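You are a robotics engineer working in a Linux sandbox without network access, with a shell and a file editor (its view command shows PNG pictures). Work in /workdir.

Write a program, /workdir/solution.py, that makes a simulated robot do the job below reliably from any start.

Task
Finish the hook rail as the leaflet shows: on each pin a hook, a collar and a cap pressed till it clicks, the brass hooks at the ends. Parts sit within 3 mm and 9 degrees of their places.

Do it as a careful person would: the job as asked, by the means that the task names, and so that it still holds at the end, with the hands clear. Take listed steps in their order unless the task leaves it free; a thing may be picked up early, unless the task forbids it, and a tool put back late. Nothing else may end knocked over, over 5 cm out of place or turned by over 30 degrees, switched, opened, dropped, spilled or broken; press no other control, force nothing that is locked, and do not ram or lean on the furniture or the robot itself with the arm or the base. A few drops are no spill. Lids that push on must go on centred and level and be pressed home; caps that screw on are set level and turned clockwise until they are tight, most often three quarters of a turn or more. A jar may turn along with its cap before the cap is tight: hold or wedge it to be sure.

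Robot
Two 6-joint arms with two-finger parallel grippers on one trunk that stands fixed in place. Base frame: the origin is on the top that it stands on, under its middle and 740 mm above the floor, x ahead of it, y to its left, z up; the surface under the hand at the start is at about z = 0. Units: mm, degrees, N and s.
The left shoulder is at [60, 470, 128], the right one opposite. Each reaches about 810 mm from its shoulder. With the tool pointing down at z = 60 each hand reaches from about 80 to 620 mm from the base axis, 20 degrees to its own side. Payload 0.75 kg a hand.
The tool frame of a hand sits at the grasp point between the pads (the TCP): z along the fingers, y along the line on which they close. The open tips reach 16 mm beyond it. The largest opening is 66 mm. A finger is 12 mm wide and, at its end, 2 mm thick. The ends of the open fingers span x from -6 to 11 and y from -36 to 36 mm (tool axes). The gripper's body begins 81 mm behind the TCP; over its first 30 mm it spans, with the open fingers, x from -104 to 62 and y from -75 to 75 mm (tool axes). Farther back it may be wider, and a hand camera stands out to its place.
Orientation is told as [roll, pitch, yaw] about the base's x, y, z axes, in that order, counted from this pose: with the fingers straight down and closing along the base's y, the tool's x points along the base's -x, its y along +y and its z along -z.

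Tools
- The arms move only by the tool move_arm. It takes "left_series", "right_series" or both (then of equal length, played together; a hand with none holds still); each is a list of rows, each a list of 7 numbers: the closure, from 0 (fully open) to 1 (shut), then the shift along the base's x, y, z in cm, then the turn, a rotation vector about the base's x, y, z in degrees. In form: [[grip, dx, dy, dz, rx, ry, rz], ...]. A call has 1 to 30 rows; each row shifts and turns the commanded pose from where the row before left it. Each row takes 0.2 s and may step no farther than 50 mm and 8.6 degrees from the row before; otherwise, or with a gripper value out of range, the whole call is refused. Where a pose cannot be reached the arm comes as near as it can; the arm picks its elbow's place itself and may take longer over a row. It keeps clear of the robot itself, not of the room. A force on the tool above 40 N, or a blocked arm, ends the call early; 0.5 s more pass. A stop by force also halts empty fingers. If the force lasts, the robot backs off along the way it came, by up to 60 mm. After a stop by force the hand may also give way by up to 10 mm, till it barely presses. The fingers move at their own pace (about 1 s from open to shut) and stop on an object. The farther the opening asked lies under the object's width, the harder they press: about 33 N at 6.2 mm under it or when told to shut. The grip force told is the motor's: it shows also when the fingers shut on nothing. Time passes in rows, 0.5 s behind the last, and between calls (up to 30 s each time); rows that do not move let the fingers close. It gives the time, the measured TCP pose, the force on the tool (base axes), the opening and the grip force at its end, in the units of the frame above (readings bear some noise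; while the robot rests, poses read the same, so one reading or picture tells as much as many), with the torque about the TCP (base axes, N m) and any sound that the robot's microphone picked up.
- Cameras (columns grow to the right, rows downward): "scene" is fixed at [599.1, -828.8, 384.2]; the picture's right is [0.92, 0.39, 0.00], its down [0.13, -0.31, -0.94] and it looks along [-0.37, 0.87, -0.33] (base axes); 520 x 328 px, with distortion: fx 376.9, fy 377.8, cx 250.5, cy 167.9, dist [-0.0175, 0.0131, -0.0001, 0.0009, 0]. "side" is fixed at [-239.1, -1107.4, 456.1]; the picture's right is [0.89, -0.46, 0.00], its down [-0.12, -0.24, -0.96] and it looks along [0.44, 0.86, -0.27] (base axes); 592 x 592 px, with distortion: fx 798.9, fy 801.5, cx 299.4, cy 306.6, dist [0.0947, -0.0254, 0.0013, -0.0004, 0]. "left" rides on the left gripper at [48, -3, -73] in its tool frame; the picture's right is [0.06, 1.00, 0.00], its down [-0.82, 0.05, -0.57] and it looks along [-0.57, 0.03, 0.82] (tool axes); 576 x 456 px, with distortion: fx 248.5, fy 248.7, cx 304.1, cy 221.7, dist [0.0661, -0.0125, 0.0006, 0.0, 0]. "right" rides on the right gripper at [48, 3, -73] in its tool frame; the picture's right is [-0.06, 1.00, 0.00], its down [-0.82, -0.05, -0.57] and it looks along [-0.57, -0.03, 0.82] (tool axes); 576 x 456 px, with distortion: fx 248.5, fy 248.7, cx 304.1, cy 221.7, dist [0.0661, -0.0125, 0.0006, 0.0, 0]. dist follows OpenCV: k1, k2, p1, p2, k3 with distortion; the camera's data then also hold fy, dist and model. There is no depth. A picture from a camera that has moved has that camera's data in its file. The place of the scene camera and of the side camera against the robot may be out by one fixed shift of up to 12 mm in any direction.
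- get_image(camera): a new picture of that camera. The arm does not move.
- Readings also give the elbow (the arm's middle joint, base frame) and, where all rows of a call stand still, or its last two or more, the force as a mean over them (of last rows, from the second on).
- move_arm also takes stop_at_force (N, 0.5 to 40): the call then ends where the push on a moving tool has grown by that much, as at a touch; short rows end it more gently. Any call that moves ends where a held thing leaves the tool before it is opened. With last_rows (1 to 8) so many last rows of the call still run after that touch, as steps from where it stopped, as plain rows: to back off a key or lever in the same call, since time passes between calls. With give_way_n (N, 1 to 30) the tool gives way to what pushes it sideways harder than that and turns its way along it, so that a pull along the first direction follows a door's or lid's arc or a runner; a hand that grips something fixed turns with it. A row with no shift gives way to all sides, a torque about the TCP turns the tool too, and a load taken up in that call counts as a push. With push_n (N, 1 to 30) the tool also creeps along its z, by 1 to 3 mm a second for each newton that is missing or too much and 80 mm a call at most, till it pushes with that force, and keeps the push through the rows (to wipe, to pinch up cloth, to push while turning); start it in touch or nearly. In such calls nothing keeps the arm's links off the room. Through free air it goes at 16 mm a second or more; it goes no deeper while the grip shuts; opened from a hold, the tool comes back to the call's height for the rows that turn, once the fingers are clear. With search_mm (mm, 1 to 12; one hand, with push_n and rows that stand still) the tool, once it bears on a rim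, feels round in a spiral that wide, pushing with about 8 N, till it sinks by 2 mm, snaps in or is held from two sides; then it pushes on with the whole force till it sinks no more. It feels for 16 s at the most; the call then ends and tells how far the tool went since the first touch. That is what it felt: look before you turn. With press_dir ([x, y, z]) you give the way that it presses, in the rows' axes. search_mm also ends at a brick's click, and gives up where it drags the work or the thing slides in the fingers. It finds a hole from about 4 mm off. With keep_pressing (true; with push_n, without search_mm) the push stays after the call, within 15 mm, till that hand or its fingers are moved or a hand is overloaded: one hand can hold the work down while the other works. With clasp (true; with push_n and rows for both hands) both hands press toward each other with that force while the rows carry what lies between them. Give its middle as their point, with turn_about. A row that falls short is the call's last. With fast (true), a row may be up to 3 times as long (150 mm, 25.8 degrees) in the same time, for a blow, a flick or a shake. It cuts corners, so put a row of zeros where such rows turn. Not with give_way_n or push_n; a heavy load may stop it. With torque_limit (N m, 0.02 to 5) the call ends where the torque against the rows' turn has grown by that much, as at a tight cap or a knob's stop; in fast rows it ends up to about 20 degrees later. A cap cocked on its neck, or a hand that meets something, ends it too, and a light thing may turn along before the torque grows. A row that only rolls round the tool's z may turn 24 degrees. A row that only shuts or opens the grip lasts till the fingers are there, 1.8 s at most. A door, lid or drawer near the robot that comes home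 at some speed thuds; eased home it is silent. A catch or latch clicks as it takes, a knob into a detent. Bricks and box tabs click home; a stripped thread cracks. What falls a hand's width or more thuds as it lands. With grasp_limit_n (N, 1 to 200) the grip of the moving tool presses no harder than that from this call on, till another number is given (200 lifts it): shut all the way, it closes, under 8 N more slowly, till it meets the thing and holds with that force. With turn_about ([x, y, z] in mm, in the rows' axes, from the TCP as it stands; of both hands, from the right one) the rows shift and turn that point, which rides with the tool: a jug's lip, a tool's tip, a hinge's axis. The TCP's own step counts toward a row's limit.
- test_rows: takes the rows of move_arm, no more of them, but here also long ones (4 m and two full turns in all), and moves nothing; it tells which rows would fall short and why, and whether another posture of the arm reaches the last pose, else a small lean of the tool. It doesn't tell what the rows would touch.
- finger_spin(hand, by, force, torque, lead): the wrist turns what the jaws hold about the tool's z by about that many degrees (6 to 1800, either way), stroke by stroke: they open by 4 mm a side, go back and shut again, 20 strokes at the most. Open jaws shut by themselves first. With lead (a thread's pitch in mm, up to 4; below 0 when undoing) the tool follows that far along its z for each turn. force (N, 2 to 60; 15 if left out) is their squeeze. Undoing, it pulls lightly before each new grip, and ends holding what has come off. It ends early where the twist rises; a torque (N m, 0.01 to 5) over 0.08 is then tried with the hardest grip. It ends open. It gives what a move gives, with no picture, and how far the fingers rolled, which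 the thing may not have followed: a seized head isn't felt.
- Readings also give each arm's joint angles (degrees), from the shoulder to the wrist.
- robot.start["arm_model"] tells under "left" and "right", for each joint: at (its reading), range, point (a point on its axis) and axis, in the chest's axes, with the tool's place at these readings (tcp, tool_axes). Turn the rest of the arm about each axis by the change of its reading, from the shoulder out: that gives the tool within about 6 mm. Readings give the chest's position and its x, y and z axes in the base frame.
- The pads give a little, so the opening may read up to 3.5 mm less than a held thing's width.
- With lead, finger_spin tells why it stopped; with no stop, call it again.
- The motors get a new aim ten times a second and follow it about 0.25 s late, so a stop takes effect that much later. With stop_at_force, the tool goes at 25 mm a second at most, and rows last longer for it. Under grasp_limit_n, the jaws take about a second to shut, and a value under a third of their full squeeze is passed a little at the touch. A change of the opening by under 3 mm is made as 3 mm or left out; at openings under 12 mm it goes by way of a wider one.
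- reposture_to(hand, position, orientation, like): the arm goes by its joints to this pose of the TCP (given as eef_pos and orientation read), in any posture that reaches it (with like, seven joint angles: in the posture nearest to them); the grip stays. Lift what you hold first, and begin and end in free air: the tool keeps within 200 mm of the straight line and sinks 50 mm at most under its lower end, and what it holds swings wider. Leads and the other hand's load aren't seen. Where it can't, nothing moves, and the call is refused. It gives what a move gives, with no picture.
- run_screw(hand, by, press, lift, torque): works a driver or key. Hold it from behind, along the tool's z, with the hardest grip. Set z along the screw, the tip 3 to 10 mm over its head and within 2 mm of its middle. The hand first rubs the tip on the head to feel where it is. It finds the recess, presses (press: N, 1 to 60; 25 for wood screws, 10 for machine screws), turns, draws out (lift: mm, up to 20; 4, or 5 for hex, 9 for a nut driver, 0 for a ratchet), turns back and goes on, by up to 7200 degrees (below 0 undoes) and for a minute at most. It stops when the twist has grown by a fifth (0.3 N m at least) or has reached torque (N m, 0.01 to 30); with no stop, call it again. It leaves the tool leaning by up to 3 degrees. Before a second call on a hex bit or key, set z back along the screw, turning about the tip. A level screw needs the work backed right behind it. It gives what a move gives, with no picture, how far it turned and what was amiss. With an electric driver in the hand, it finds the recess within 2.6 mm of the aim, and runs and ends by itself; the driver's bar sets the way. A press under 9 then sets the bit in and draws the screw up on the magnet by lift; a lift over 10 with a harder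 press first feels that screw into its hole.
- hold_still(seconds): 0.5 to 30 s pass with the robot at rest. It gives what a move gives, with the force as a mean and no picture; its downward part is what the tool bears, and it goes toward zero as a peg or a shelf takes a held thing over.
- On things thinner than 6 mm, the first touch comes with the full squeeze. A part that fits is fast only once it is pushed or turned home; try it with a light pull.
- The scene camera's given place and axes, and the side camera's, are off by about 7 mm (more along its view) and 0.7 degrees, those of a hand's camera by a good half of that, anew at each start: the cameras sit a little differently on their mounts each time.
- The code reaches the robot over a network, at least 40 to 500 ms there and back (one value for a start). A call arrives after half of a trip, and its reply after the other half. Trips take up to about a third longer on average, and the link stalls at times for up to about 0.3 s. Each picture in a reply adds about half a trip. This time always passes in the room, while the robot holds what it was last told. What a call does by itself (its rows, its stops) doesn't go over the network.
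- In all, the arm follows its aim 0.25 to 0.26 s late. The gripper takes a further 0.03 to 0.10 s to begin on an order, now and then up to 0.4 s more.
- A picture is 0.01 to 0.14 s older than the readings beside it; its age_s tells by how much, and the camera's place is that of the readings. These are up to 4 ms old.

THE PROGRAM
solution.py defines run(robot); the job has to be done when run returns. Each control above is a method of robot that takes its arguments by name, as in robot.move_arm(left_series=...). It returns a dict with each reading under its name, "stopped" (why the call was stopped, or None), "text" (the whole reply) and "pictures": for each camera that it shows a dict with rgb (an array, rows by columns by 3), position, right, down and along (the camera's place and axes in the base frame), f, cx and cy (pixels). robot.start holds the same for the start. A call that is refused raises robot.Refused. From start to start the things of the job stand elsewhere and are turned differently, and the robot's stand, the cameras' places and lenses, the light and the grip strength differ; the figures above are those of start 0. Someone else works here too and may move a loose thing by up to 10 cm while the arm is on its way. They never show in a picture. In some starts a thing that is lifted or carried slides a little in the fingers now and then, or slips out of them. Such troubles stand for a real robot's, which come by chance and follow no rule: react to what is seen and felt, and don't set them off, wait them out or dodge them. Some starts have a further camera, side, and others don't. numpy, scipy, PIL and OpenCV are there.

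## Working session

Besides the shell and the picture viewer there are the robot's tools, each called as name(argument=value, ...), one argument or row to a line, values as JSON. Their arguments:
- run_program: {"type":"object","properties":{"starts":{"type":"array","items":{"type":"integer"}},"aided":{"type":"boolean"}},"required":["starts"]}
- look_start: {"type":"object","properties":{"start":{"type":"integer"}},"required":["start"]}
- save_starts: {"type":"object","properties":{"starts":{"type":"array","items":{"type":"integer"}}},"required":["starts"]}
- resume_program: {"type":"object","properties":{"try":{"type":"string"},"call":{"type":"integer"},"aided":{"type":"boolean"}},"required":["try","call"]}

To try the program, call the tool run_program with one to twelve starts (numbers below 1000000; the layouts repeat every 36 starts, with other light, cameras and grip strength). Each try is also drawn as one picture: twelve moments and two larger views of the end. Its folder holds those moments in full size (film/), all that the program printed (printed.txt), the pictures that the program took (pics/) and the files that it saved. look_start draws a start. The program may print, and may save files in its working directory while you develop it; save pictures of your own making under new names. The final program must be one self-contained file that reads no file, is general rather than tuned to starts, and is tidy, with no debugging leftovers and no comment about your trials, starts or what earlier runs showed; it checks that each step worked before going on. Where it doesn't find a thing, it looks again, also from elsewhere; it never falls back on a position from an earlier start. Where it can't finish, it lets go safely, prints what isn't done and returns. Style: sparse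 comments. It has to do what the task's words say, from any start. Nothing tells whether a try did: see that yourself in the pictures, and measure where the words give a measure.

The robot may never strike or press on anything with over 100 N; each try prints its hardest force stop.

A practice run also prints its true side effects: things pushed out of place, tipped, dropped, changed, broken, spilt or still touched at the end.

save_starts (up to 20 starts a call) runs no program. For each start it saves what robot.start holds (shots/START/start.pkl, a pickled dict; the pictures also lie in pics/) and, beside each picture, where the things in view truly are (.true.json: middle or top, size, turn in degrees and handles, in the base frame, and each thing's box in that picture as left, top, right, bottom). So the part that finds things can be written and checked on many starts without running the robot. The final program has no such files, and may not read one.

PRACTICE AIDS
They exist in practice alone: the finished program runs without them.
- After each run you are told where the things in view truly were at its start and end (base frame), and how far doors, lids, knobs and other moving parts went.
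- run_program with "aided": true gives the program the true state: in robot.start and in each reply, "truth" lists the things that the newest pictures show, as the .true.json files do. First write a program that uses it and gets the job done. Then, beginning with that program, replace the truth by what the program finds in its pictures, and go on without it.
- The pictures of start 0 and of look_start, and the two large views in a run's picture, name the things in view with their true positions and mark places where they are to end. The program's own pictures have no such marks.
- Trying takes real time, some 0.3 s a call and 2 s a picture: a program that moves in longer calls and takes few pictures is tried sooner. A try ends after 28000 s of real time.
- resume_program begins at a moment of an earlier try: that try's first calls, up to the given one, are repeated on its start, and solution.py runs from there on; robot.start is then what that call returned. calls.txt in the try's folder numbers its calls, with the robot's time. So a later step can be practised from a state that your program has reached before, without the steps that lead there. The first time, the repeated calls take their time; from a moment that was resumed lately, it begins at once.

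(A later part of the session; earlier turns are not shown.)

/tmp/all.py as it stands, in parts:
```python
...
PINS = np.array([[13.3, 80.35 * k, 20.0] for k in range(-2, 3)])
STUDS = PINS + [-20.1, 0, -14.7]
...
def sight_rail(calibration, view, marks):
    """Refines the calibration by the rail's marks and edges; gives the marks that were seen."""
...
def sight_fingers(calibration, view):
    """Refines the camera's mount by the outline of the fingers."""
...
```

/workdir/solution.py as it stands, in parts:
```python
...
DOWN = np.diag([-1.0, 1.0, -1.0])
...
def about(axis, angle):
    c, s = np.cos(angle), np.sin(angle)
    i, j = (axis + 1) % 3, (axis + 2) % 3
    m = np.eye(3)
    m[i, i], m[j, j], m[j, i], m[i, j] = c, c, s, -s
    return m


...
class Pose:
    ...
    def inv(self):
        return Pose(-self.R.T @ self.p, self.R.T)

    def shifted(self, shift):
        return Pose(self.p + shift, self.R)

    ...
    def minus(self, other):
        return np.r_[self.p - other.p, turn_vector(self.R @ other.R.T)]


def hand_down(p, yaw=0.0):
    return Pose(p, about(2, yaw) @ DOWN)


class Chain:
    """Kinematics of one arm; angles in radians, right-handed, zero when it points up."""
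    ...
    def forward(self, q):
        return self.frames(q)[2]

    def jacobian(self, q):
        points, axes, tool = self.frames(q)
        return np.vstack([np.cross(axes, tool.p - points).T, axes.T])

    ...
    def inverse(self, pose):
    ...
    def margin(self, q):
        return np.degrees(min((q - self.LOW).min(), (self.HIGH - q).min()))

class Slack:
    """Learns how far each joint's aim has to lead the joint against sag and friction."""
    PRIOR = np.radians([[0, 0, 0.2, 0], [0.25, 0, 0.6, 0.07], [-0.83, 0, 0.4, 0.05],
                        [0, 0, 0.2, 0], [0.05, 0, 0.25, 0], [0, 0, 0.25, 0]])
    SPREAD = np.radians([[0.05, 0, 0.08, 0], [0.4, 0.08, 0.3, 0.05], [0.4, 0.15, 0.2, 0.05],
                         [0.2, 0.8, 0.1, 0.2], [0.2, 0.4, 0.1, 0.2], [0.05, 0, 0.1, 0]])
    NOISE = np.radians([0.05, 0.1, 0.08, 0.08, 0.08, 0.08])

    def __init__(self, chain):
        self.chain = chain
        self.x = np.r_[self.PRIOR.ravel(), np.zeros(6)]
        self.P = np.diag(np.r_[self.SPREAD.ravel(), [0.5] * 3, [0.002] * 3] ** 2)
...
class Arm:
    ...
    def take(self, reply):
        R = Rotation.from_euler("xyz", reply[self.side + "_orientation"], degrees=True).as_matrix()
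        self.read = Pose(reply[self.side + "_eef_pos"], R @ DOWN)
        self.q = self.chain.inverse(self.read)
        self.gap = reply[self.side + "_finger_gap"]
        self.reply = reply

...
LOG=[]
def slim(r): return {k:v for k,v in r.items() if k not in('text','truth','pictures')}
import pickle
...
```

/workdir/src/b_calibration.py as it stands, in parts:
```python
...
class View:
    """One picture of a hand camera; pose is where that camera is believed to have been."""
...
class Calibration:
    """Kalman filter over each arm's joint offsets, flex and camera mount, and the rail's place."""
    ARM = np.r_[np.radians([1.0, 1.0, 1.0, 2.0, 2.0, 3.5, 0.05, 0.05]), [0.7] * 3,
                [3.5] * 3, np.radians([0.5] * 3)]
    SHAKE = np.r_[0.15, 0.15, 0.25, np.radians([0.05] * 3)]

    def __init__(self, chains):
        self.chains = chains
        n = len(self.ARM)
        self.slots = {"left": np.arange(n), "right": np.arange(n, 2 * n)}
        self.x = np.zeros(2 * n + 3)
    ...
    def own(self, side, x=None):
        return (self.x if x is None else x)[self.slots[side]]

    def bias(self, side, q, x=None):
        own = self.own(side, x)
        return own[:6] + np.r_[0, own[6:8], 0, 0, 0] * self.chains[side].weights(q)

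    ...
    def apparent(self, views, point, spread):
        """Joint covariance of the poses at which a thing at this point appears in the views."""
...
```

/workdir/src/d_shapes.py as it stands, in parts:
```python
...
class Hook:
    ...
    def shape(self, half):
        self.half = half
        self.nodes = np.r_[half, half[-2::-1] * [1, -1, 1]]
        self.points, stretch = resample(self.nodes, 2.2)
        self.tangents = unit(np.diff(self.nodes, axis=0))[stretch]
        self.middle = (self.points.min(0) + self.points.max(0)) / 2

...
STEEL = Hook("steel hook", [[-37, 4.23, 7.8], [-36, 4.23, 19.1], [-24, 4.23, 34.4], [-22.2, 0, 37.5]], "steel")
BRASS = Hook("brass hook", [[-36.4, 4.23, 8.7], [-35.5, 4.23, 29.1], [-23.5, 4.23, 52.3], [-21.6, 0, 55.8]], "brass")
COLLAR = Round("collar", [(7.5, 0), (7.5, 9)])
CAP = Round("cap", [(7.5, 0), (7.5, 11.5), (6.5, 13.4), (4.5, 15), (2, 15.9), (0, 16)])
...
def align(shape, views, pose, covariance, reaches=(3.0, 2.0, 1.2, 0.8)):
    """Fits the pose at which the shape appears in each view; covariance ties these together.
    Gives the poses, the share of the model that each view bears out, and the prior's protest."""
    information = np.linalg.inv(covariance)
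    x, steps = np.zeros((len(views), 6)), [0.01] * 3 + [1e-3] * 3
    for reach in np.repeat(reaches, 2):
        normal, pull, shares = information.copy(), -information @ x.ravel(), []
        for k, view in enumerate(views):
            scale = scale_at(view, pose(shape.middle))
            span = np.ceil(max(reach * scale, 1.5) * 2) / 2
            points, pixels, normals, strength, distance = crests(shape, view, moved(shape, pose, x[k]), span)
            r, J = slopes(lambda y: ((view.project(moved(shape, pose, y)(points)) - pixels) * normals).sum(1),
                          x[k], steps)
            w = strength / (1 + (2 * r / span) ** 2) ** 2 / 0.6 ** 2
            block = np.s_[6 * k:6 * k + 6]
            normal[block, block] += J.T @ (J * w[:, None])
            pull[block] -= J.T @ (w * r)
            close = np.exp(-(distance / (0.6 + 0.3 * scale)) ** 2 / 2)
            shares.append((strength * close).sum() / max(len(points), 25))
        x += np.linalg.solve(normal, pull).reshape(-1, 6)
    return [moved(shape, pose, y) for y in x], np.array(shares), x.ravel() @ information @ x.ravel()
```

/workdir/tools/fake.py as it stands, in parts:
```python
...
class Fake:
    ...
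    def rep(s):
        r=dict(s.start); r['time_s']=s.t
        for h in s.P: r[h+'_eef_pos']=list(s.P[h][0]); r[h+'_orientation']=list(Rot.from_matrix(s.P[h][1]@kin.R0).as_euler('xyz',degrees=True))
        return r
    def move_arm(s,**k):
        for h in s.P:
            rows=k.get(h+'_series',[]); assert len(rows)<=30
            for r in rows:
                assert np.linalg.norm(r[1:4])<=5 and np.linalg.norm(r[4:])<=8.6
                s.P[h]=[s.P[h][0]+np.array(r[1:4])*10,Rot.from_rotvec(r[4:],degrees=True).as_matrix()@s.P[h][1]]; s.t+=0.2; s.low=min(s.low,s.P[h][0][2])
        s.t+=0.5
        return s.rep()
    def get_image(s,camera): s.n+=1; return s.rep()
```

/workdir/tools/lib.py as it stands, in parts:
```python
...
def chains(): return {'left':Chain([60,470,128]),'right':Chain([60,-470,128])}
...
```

View /tmp/m.png

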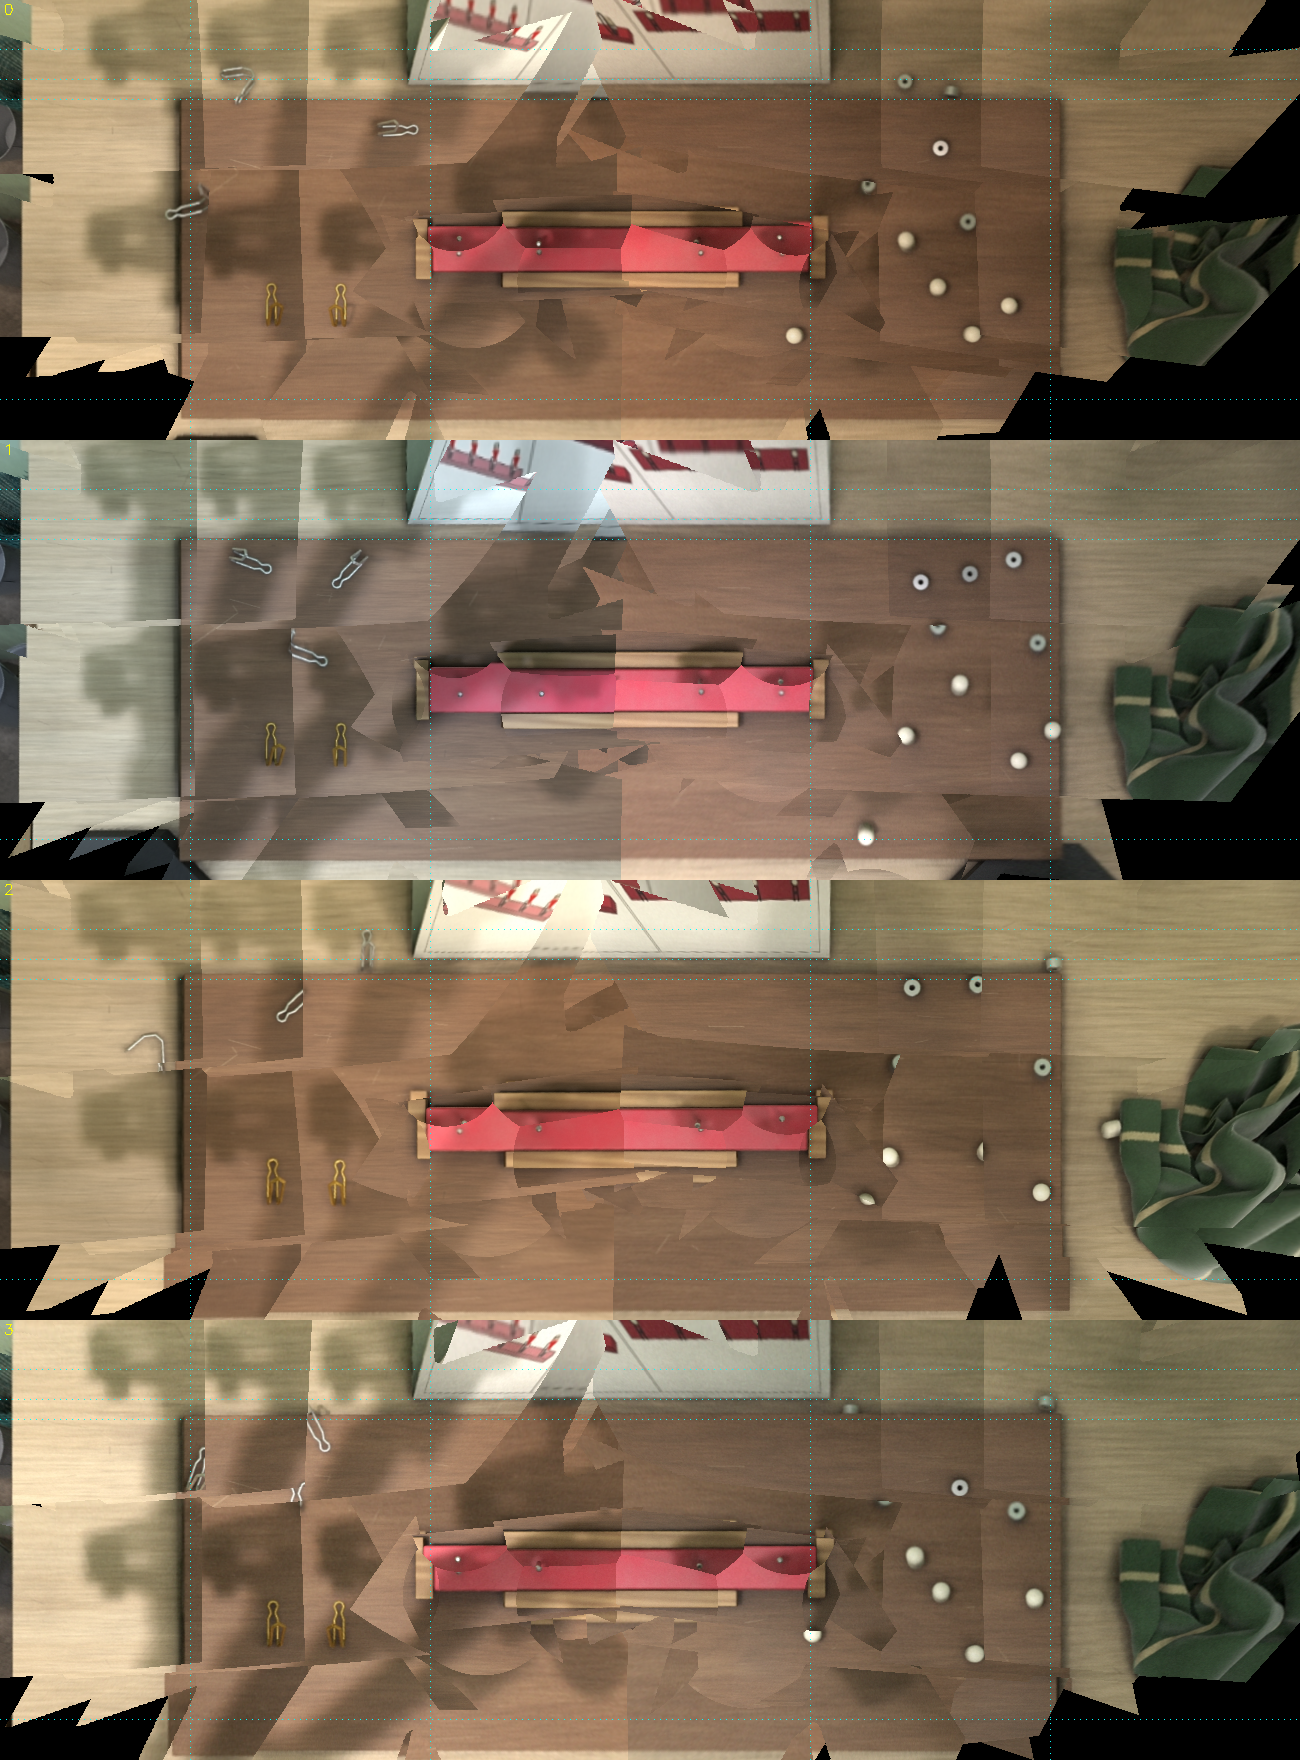

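```bash
cd /workdir; sed -i 's/\[0.7\] \* 3,/3.0, 3.0, 2.0,/' src/b_calibration.py
python - <<'E'
p='/workdir/src/d_shapes.py'; s=open(p).read()
s=s.replace('''            block = np.s_[6 * k:6 * k + 6]
''','''            swell = w / (w.sum() + 1 / 0.5 ** 2)
            weighted = J * w[:, None] - np.outer(swell, w @ J)
            block = np.s_[6 * k:6 * k + 6]
''').replace("normal[block, block] += J.T @ (J * w[:, None])","normal[block, block] += J.T @ weighted").replace("pull[block] -= J.T @ (w * r)","pull[block] -= weighted.T @ r")
open(p,'w').write(s)
E
cat > src/f_arm.py <<'E'


class Slack:
    """Learns how far each joint's aim has to lead the joint against sag and friction.
    Per joint: sag, friction, friction under load, and local changes of sag and friction;
    then the offset between the aim as reckoned here and the robot's own."""
    PRIOR = np.radians([[0, 0.15, 0], [-0.13, 0.5, 0.08], [-0.11, 0.3, 0.08],
                        [0, 0.22, 0], [0, 0.2, 0], [0, 0.18, 0]])
    SPREAD = np.radians([[0, 0.06, 0], [0.03, 0.12, 0.02], [0.05, 0.15, 0.02],
                         [0, 0.06, 0], [0, 0.06, 0], [0, 0.06, 0]])
    LOCAL = np.radians([[0.12, 0.05], [0.2, 0.1], [0.22, 0.12], [0.12, 0.05], [0.15, 0.05], [0.15, 0.05]])
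    OFFSET = np.r_[1.5, 1.5, 4.0, np.radians([1.0, 1.0, 0.3])]

    def __init__(self, chain):
        self.chain = chain
        self.x = np.r_[self.PRIOR.ravel(), np.zeros(18)]
        self.P = np.diag(np.r_[self.SPREAD.ravel(), self.LOCAL.ravel(), self.OFFSET] ** 2)

    def terms(self, q, way):
        g, H = self.chain.weights(q), np.zeros((6, 36))
        for j in range(6):
            H[j, 3 * j:3 * j + 3] = g[j], way[j], way[j] * abs(g[j])
            H[j, 18 + 2 * j:20 + 2 * j] = 1, way[j]
        H[:, 30:] = np.linalg.pinv(self.chain.jacobian(q))
        H[:, 33:] = H[:, 33:] @ self.chain.forward(q).R
        return H

    def lead(self, q, way):
        return self.terms(q, way) @ self.x

    def forget(self, travel):
        keep = np.ones(36)
        keep[18:30] = np.repeat(np.exp(-0.03 - np.degrees(travel + 0.3 * travel.max()) / 12), 2)
        self.x *= keep
        self.P *= np.outer(keep, keep)
        self.P[18:30, 18:30] += np.diag((1 - keep[18:30] ** 2) * self.LOCAL.ravel() ** 2)

    def learn(self, q, way, lead, noise):
        H = self.terms(q, way)
        for j in np.flatnonzero(way):
            spread = H[j] @ self.P @ H[j] + noise[j] ** 2
            miss = lead[j] - H[j] @ self.x
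            gain = self.P @ H[j] / max(spread, miss ** 2 / 9)
            self.x += gain * miss
            self.P -= np.outer(gain, H[j] @ self.P)


class Arm:
    OPEN = 66.0

    def __init__(self, robot, side, calibration):
        self.robot, self.side, self.calibration = robot, side, calibration
        self.chain = calibration.chains[side]
        self.slack = Slack(self.chain)
        self.closure = 0.0
        self.take(robot.start)
        self.aim = self.read.shifted([0, 0, 8])

    def take(self, reply):
        R = Rotation.from_euler("xyz", reply[self.side + "_orientation"], degrees=True).as_matrix()
        self.read = Pose(reply[self.side + "_eef_pos"], R @ DOWN)
        self.q = self.chain.inverse(self.read)
        self.gap = reply[self.side + "_finger_gap"]
        self.reply = reply

    @property
    def pose(self):
        return self.calibration.tool(self.side, self.q)

    def joints(self, pose):
        return self.calibration.joints(self.side, pose)

    def look(self):
        view = View(self.robot.get_image(camera=self.side)["pictures"][self.side], self.side, self.q, self.gap)
        self.calibration.place(view)
        return view

    def play(self, aims, **options):
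        rows = []
        for aim in aims:
            step = aim.minus(self.aim)
            n = int(max(np.linalg.norm(step[:3]) / 48, np.degrees(np.linalg.norm(step[3:])) / 8.3)) + 1
            rows += [[self.closure, *(step[:3] / n / 10), *np.degrees(step[3:] / n)]] * n
            self.aim = aim
        for batch in np.array_split(rows, (len(rows) + 29) // 30):
            self.take(self.robot.move_arm(**{self.side + "_series": batch.tolist()}, **options))
            if self.reply["stopped"]:
                print("STOP", self.reply["text"])

    def follow(self, path, free=True):
        """Runs through the joint angles, then eases the aims back so that the joints stay put."""
        self.slack.forget(np.abs(np.diff([self.q, *path], axis=0)).sum(0))
        aims, last, way, pace = [], self.q, np.zeros(6), np.zeros(6)
        for q in path:
            moving = np.abs(q - last) > np.radians(0.02)
            way, pace = np.where(moving, np.sign(q - last), way), np.abs(q - last)
            last = np.where(moving, q, last)
            lead = self.slack.lead(q, way)
            aims.append(self.chain.forward(q + lead))
        self.play(aims + aims[-1:] * 2 + [self.chain.forward(q + self.slack.lead(q, 0 * way))])
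        if free:
            self.slack.learn(self.q, way, q + lead - self.q, np.radians(0.05) + 0.02 * pace)

    def line(self, q0, q1, step):
        a, b = self.chain.forward(q0), self.chain.forward(q1)
        swing = max(np.abs(q1 - q0)[3:].max(), np.linalg.norm(b.minus(a)[3:]))
        n = int(max(np.linalg.norm(b.p - a.p) / step, np.degrees(swing) / 7.5)) + 1
        path = []
        for t in np.arange(1, n + 1) / n:
            mixed = q0 + t * (q1 - q0)
            q = self.chain.inverse(Pose(a.p + t * (b.p - a.p), self.chain.forward(mixed).R))
            path.append(q if self.chain.margin(q) > -2 and abs(q[5] - mixed[5]) < 1 else mixed)
        return path

    def go(self, *poses, step=35.0, free=True):
        path = [self.q]
        for pose in poses:
            path += self.line(path[-1], self.joints(pose), step)
        self.follow(path[1:], free)

    def ease(self, goal, point=(0, 0, 0), joints=(1, 3, 4, 5), step=4.0, free=True):
        """Brings a point of the tool to its place in the goal with few joints, for less stick-slip."""
        q, joints = self.q.copy(), list(joints)
        weights = np.r_[1, 1, float(1 in joints), 5, 5, 50]
        for _ in range(3):
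            tool = self.calibration.tool(self.side, q)
            J = self.chain.jacobian(q + self.calibration.bias(self.side, q))
            J[:3] += np.cross(J[3:].T, tool.R @ point).T
            miss = np.r_[goal(point) - tool(point), goal.minus(tool)[3:]]
            q[joints] += np.linalg.lstsq(J[:, joints] * weights[:, None], miss * weights, rcond=None)[0]
        if np.abs(q - self.q)[5] < np.radians(0.3):
            q[5] = self.q[5]
        n = int(np.linalg.norm(goal(point) - self.pose(point)) / step) + 1
        self.follow([self.q + (q - self.q) * t / n for t in range(1, n + 1)], free)

    def trim(self, goal, point=(0, 0, 0), within=0.3, height=1.0):
        for _ in range(5):
            miss = goal(point) - self.pose(point)
            lean = np.degrees(np.linalg.norm(goal.minus(self.pose)[3:]))
            if lean > 2.0 or np.hypot(*miss[:2]) > 5:
                self.go(goal, step=8)
            elif abs(miss[2]) > height:
                self.ease(goal, point)
            elif np.hypot(*miss[:2]) > within:
                self.ease(goal, point, (3, 4, 5))
            else:
                break

    def grip(self, gap):
        self.closure = 1 - gap / self.OPEN
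        self.play([self.aim] * 2)
E
cat > tools/dev.py <<'E'


import pickle as _pickle
LOG = []
def _slim(r): return {k: v for k, v in r.items() if k not in ('pictures',)}
_follow, _look, _play = Arm.follow, Arm.look, Arm.play
def _f(self, path, free=True):
    q0 = self.q; _follow(self, path, free)
    LOG.append(('move', self.side, dict(q0=q0, path=np.array(path), q=self.q, free=free, aim=(self.aim.p, self.aim.R), x=self.slack.x.copy(), r=_slim(self.reply))))
def _l(self):
    r = self.robot.get_image(camera=self.side); p = dict(r['pictures'][self.side])
    view = View(p, self.side, self.q, self.gap); self.calibration.place(view); del p['rgb']
    view.truth = r.get('truth'); view.n = sum(k == 'pic' for k, _, _ in LOG)
    LOG.append(('pic', self.side, dict(pic=p, q=self.q, r=_slim(self.reply), truth=view.truth, x=self.calibration.x.copy(), P=self.calibration.P.copy())))
    return view
Arm.follow, Arm.look = _f, _l
np.set_printoptions(precision=2, suppress=True, linewidth=200)
_run = run
def run(robot):
    try: _run(robot)
    finally: _pickle.dump(LOG, open('log.pkl', 'wb'))
E
cat > /tmp/exp1.py <<'E'


def run(robot):
    cal = Calibration({h: Chain(np.add(robot.start["arm_model"][h]["point"][1], [0, 0, 128])) for h in ("left", "right")})
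    arms = {h: Arm(robot, h, cal) for h in cal.chains}
    T = robot.start['truth']
    rail = np.array([t for t in T if 'rail' in t['name']][0]['centre']); cal.x[-3:-1] = rail[:2]
    def say(a, tag, goal=None, point=(0, 0, 0)):
        r = a.reply
        print(tag, 't', r['time_s'], 'p', a.pose.p, 'err', None if goal is None else a.pose(point) - goal(point), 'rot', None if goal is None else np.degrees(a.pose.minus(goal)[3:]),
              'F', r[a.side + '_contact_force'], 'gap', a.gap, r[a.side + '_grip_force'], [v for k, v in r.items() if 'sound' in k])
    def tell(v, name, near):
        L = [t for t in v.truth if t['name'] == name]
        if L: t = min(L, key=lambda t: np.linalg.norm(np.array(t['centre']) - near)); print('    truth', v.n, t['centre'], t['yaw'], t['tilt'], t['foot_top_z'])
    def calibrate(a, sg):
        end = sg * max(sg * rail[1] + 160, 40); mid = sg * max(sg * rail[1] + 80, 30)
        for k, (p, yaw, gap) in enumerate((([10, end, 200], 0, 66), ([20, mid, 105], 0, 66), ([-10, end, 115], -70, 46), ([-20, end, 100], -180, 33), ([-5, mid, 105], -180, 16))):
            a.closure = 1 - gap / 66
            a.go(hand_down([rail[0] + p[0], p[1], p[2]], np.radians(sg * yaw)))
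            v = a.look(); print('cal', len(sight_rail(cal, v, np.r_[PINS, STUDS])), k > 2 and sight_fingers(cal, v))
    def pick(a, shape, name, t, grasp, yaw):
        R = about(2, np.radians(t['yaw'] + 90) if 'hook' in name else yaw + np.pi)
        P = Pose(np.r_[t['centre'][:2], t['foot_top_z'][0]] - R @ np.r_[shape.middle[:2], 0], R)
        hold = Pose(grasp, np.diag([1., -1, -1]))
        a.closure = 1 - 36 / 66
        G = P @ hold
        a.go(Pose([*a.pose.p[:2], 130], a.pose.R), Pose([*G.p[:2], 130], G.R), Pose([*G.p[:2], 110], G.R))
        v1 = a.look()
        best = max((align(shape, [v1], P.shifted([dx, dy, 0]), cal.apparent([v1], P.p, np.r_[5, 5, .3, .01, .01, .05])) for dx in (-9, -3, 3, 9) for dy in (-5, 0, 5)), key=lambda b: b[1][0])
        P = best[0][0]; print('seen', v1.n, P.p, best[1:])
        P = Pose([*P.p[:2], t['foot_top_z'][0]], about(2, np.arctan2(P.R[1, 0], P.R[0, 0])))
        G = P @ hold
        a.go(G.shifted([0, 0, 22])); say(a, 'hover', G.shifted([0, 0, 22]))
        v2 = a.look()
        ps, sh, pr = align(shape, [v1, v2], P, cal.apparent([v1, v2], P.p, np.r_[5, 5, .3, .01, .01, .05])); P = ps[1]; print('seen', v2.n, P.p, sh, pr)
        P = Pose(P.p, about(2, np.arctan2(P.R[1, 0], P.R[0, 0])))
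        G = P @ hold
        a.go(G.shifted([0, 0, 6]), step=10); say(a, 'low', G.shifted([0, 0, 6]))
        a.ease(G); say(a, 'down', G)
        a.trim(G, within=0.7); say(a, 'trim', G)
        a.grip(0); say(a, 'shut', G)
        held = a.pose.inv() @ P
        v = a.look(); tell(v, name, P.p)
        a.go(G.shifted([0, 0, 25]), step=10); say(a, 'lift', G.shifted([0, 0, 25]))
        return inhand(a, shape, name, held)[0]
    def inhand(a, shape, name, held):
        v = a.look(); tell(v, name, a.pose.p); world = v.pose; v.pose = v.mount
        ps, sh, pr = align(shape, [v], held, np.diag(np.r_[1.5, 1.5, 0.7, 0.03, 0.05, 0.03] ** 2)); v.pose = world
        print('in hand', v.n, held.p, '->', ps[0].p, np.degrees(ps[0].minus(held)[3:]), sh, pr)
        return ps[0], v
    def place(a, shape, name, held, k, seat, marks):
        def goal(z):
            R = cal.rail().R
            if 'hook' in name: return Pose(cal.rail()([*PINS[k, :2], z]), R) @ held.inv()
            R = R @ np.diag([1., -1, -1]); return Pose(cal.rail()([*PINS[k, :2], z]) - R @ held.p, R)
        G = goal(32)
        a.go(Pose([*a.pose.p[:2], 130], a.pose.R), Pose([*G.p[:2], 130], G.R), G); say(a, 'over', G, held.p)
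        held, v = inhand(a, shape, name, held)
        print('marks', sight_rail(cal, v, marks), v.pose.minus(cal.tool(a.side, v.q) @ v.mount)[:3])
        a.go(goal(24), step=8); say(a, 'near', goal(24), held.p)
        a.trim(goal(23), held.p); say(a, 'trim', goal(23), held.p)
        v = a.look(); tell(v, name, a.pose.p)
        a.ease(goal(14), held.p, free=False); say(a, 'enter', goal(14), held.p)
        v = a.look(); tell(v, name, a.pose.p)
        if a.pose(held.p)[2] - goal(14)(held.p)[2] > 3:
            a.ease(goal(4), held.p, free=False); say(a, 'harder', goal(14), held.p)
        a.go(goal(seat - 2), step=4, free=False); say(a, 'seat', goal(seat), held.p)
        v = a.look(); tell(v, name, a.pose.p)
        if shape is CAP:
            for n in (8, 15, 25):
                a.play([a.aim] * 8, push_n=n); say(a, 'push', goal(seat), held.p); print(a.reply['text'])
                v = a.look(); tell(v, name, a.pose.p)
        a.grip(30); say(a, 'open', goal(seat), held.p)
        a.go(goal(seat + 30), step=10); say(a, 'up', goal(seat + 30), held.p)
        v = a.look(); tell(v, name, a.pose.p)
        a.go(Pose([*a.pose.p[:2], 130], a.pose.R))
    L, R = arms['left'], arms['right']
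    R.go(hand_down([260, -400, 230])); calibrate(L, 1)
    hooks = [t for t in T if t['name'] == 'tall brass hook']
    steel = [t for t in T if t['name'] == 'short steel hook' and t['tilt'] == 0 and t['centre'][0] < 500]
    held = pick(L, BRASS, 'tall brass hook', min(hooks, key=lambda t: t['centre'][1]), [-36, 0, 18.5], 0)
    place(L, BRASS, 'tall brass hook', held, 4, 0, np.r_[PINS[:4], STUDS[:4]])
    held = pick(L, STEEL, 'short steel hook', steel[0], [-36, 0, 18.5], 0)
    place(L, STEEL, 'short steel hook', held, 3, 0, np.r_[PINS[:3], STUDS[:3]])
    L.go(hand_down([260, 400, 230])); calibrate(R, -1)
    near = lambda name: min([t for t in T if t['name'] == name and t['centre'][2] > 18], key=lambda t: np.hypot(t['centre'][0] - 350, t['centre'][1] + 250))
    held = pick(R, COLLAR, 'metal collar', near('metal collar'), [-3.25, 0, 18], np.radians(120))
    place(R, COLLAR, 'metal collar', held, 0, 0, np.r_[PINS[1:3], STUDS[1:3]])
    held = pick(R, CAP, 'cream dome cap', near('cream dome cap'), [-3.25, 0, 19], np.radians(120))
    place(R, CAP, 'cream dome cap', held, 0, 12, np.r_[PINS[1:3], STUDS[1:3]])
E
cat src/*.py /tmp/exp1.py tools/dev.py > solution.py; cat tools/fake.py | head -50
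```

```text
import pickle,sys,json,glob,numpy as np
sys.path.insert(0,'/workdir/tools'); sys.path.insert(0,'/workdir')
import kin
from scipy.spatial.transform import Rotation as Rot
class Fake:
    def __init__(s,i):
        s.start=pickle.load(open(f'/workdir/shots/{i}/start.pkl','rb')); seen={}
        for f in glob.glob(f'/workdir/shots/{i}/pics/*.true.json'):
            for t in json.load(open(f))['things']: seen[(t['name'],tuple(t['centre']))]=t
        s.start['truth']=list(seen.values()); s.P={h:list(kin.pose(s.start,h)) for h in('left','right')}; s.t=0; s.n=0; s.low=1e9
    def rep(s):
        r=dict(s.start); r['time_s']=s.t
        for h in s.P: r[h+'_eef_pos']=list(s.P[h][0]); r[h+'_orientation']=list(Rot.from_matrix(s.P[h][1]@kin.R0).as_euler('xyz',degrees=True))
        return r
    def move_arm(s,**k):
        for h in s.P:
            rows=k.get(h+'_series',[]); assert len(rows)<=30
            for r in rows:
                assert np.linalg.norm(r[1:4])<=5 and np.linalg.norm(r[4:])<=8.6
                s.P[h]=[s.P[h][0]+np.array(r[1:4])*10,Rot.from_rotvec(r[4:],degrees=True).as_matrix()@s.P[h][1]]; s.t+=0.2; s.low=min(s.low,s.P[h][0][2])
        s.t+=0.5
        return s.rep()
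    def get_image(s,camera): s.n+=1; return s.rep()
```

```bash
cd /workdir; ls -la . src tools runs; wc -l src/*.py /tmp/exp1.py tools/dev.py
```

```text
.:
total 72
drwxr-xr-x  8 agent agent  4096 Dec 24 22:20 .
drwxr-xr-x 22 root  root   4096 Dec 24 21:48 ..
drwxr-xr-x  2 agent agent  4096 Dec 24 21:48 pics
drwxr-xr-x 17 agent agent  4096 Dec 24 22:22 runs
drwxr-xr-x 38 agent agent  4096 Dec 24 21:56 shots
-rw-r--r--  1 agent agent 40788 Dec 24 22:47 solution.py
drwxr-xr-x  2 agent agent  4096 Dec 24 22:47 src
drwxr-xr-x  3 agent agent  4096 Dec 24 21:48 start0
drwxr-xr-x  2 agent agent  4096 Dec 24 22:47 tools

runs:
total 68
drwxr-xr-x 17 agent agent 4096 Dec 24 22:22 .
drwxr-xr-x  8 agent agent 4096 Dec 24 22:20 ..
drwxr-xr-x  4 agent agent 4096 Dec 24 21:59 003_start0
drwxr-xr-x  4 agent agent 4096 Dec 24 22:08 004_start0
drwxr-xr-x  4 agent agent 4096 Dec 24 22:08 004_start1
drwxr-xr-x  4 agent agent 4096 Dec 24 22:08 004_start13
drwxr-xr-x  4 agent agent 4096 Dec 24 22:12 005_start0
drwxr-xr-x  4 agent agent 4096 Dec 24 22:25 006_start18
drwxr-xr-x  4 agent agent 4096 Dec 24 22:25 006_start19
drwxr-xr-x  4 agent agent 4096 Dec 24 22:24 006_start22
drwxr-xr-x  4 agent agent 4096 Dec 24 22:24 006_start26
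drwxr-xr-x  4 agent agent 4096 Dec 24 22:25 006_start3
drwxr-xr-x  4 agent agent 4096 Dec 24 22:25 006_start30
drwxr-xr-x  4 agent agent 4096 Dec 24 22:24 006_start35
drwxr-xr-x  4 agent agent 4096 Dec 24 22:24 006_start5
drwxr-xr-x  4 agent agent 4096 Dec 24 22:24 006_start6
drwxr-xr-x  4 agent agent 4096 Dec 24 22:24 006_start9

src:
total 44
drwxr-xr-x 2 agent agent 4096 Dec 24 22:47 .
drwxr-xr-x 8 agent agent 4096 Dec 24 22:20 ..
-rw-r--r-- 1 agent agent 3839 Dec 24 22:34 a_geometry.py
-rw-r--r-- 1 agent agent 7976 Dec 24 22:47 b_calibration.py
-rw-r--r-- 1 agent agent 7340 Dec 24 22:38 c_rail.py
-rw-r--r-- 1 agent agent 7640 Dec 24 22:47 d_shapes.py
-rw-r--r-- 1 agent agent 6793 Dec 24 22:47 f_arm.py

tools:
total 64
drwxr-xr-x 2 agent agent 4096 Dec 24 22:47 .
drwxr-xr-x 8 agent agent 4096 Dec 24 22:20 ..
-rw-r--r-- 1 agent agent 2577 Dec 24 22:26 body.py
-rw-r--r-- 1 agent agent 1557 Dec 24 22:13 cam.py
-rw-r--r-- 1 agent agent 1038 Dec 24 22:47 dev.py
-rw-r--r-- 1 agent agent 1667 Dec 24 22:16 errfit.py
-rw-r--r-- 1 agent agent 1253 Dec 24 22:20 fake.py
-rw-r--r-- 1 agent agent 1752 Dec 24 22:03 kin.py
-rw-r--r-- 1 agent agent  527 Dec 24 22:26 l6.py
-rw-r--r-- 1 agent agent 1114 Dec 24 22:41 lib.py
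-rw-r--r-- 1 agent agent  816 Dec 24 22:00 mont.py
-rw-r--r-- 1 agent agent 4300 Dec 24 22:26 motion0.py
-rw-r--r-- 1 agent agent 5584 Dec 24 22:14 railba.py
-rw-r--r-- 1 agent agent  814 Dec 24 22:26 summ.py
  118 src/a_geometry.py
  180 src/b_calibration.py
  153 src/c_rail.py
  151 src/d_shapes.py
  151 src/f_arm.py
   90 /tmp/exp1.py
   21 tools/dev.py
  864 total
```

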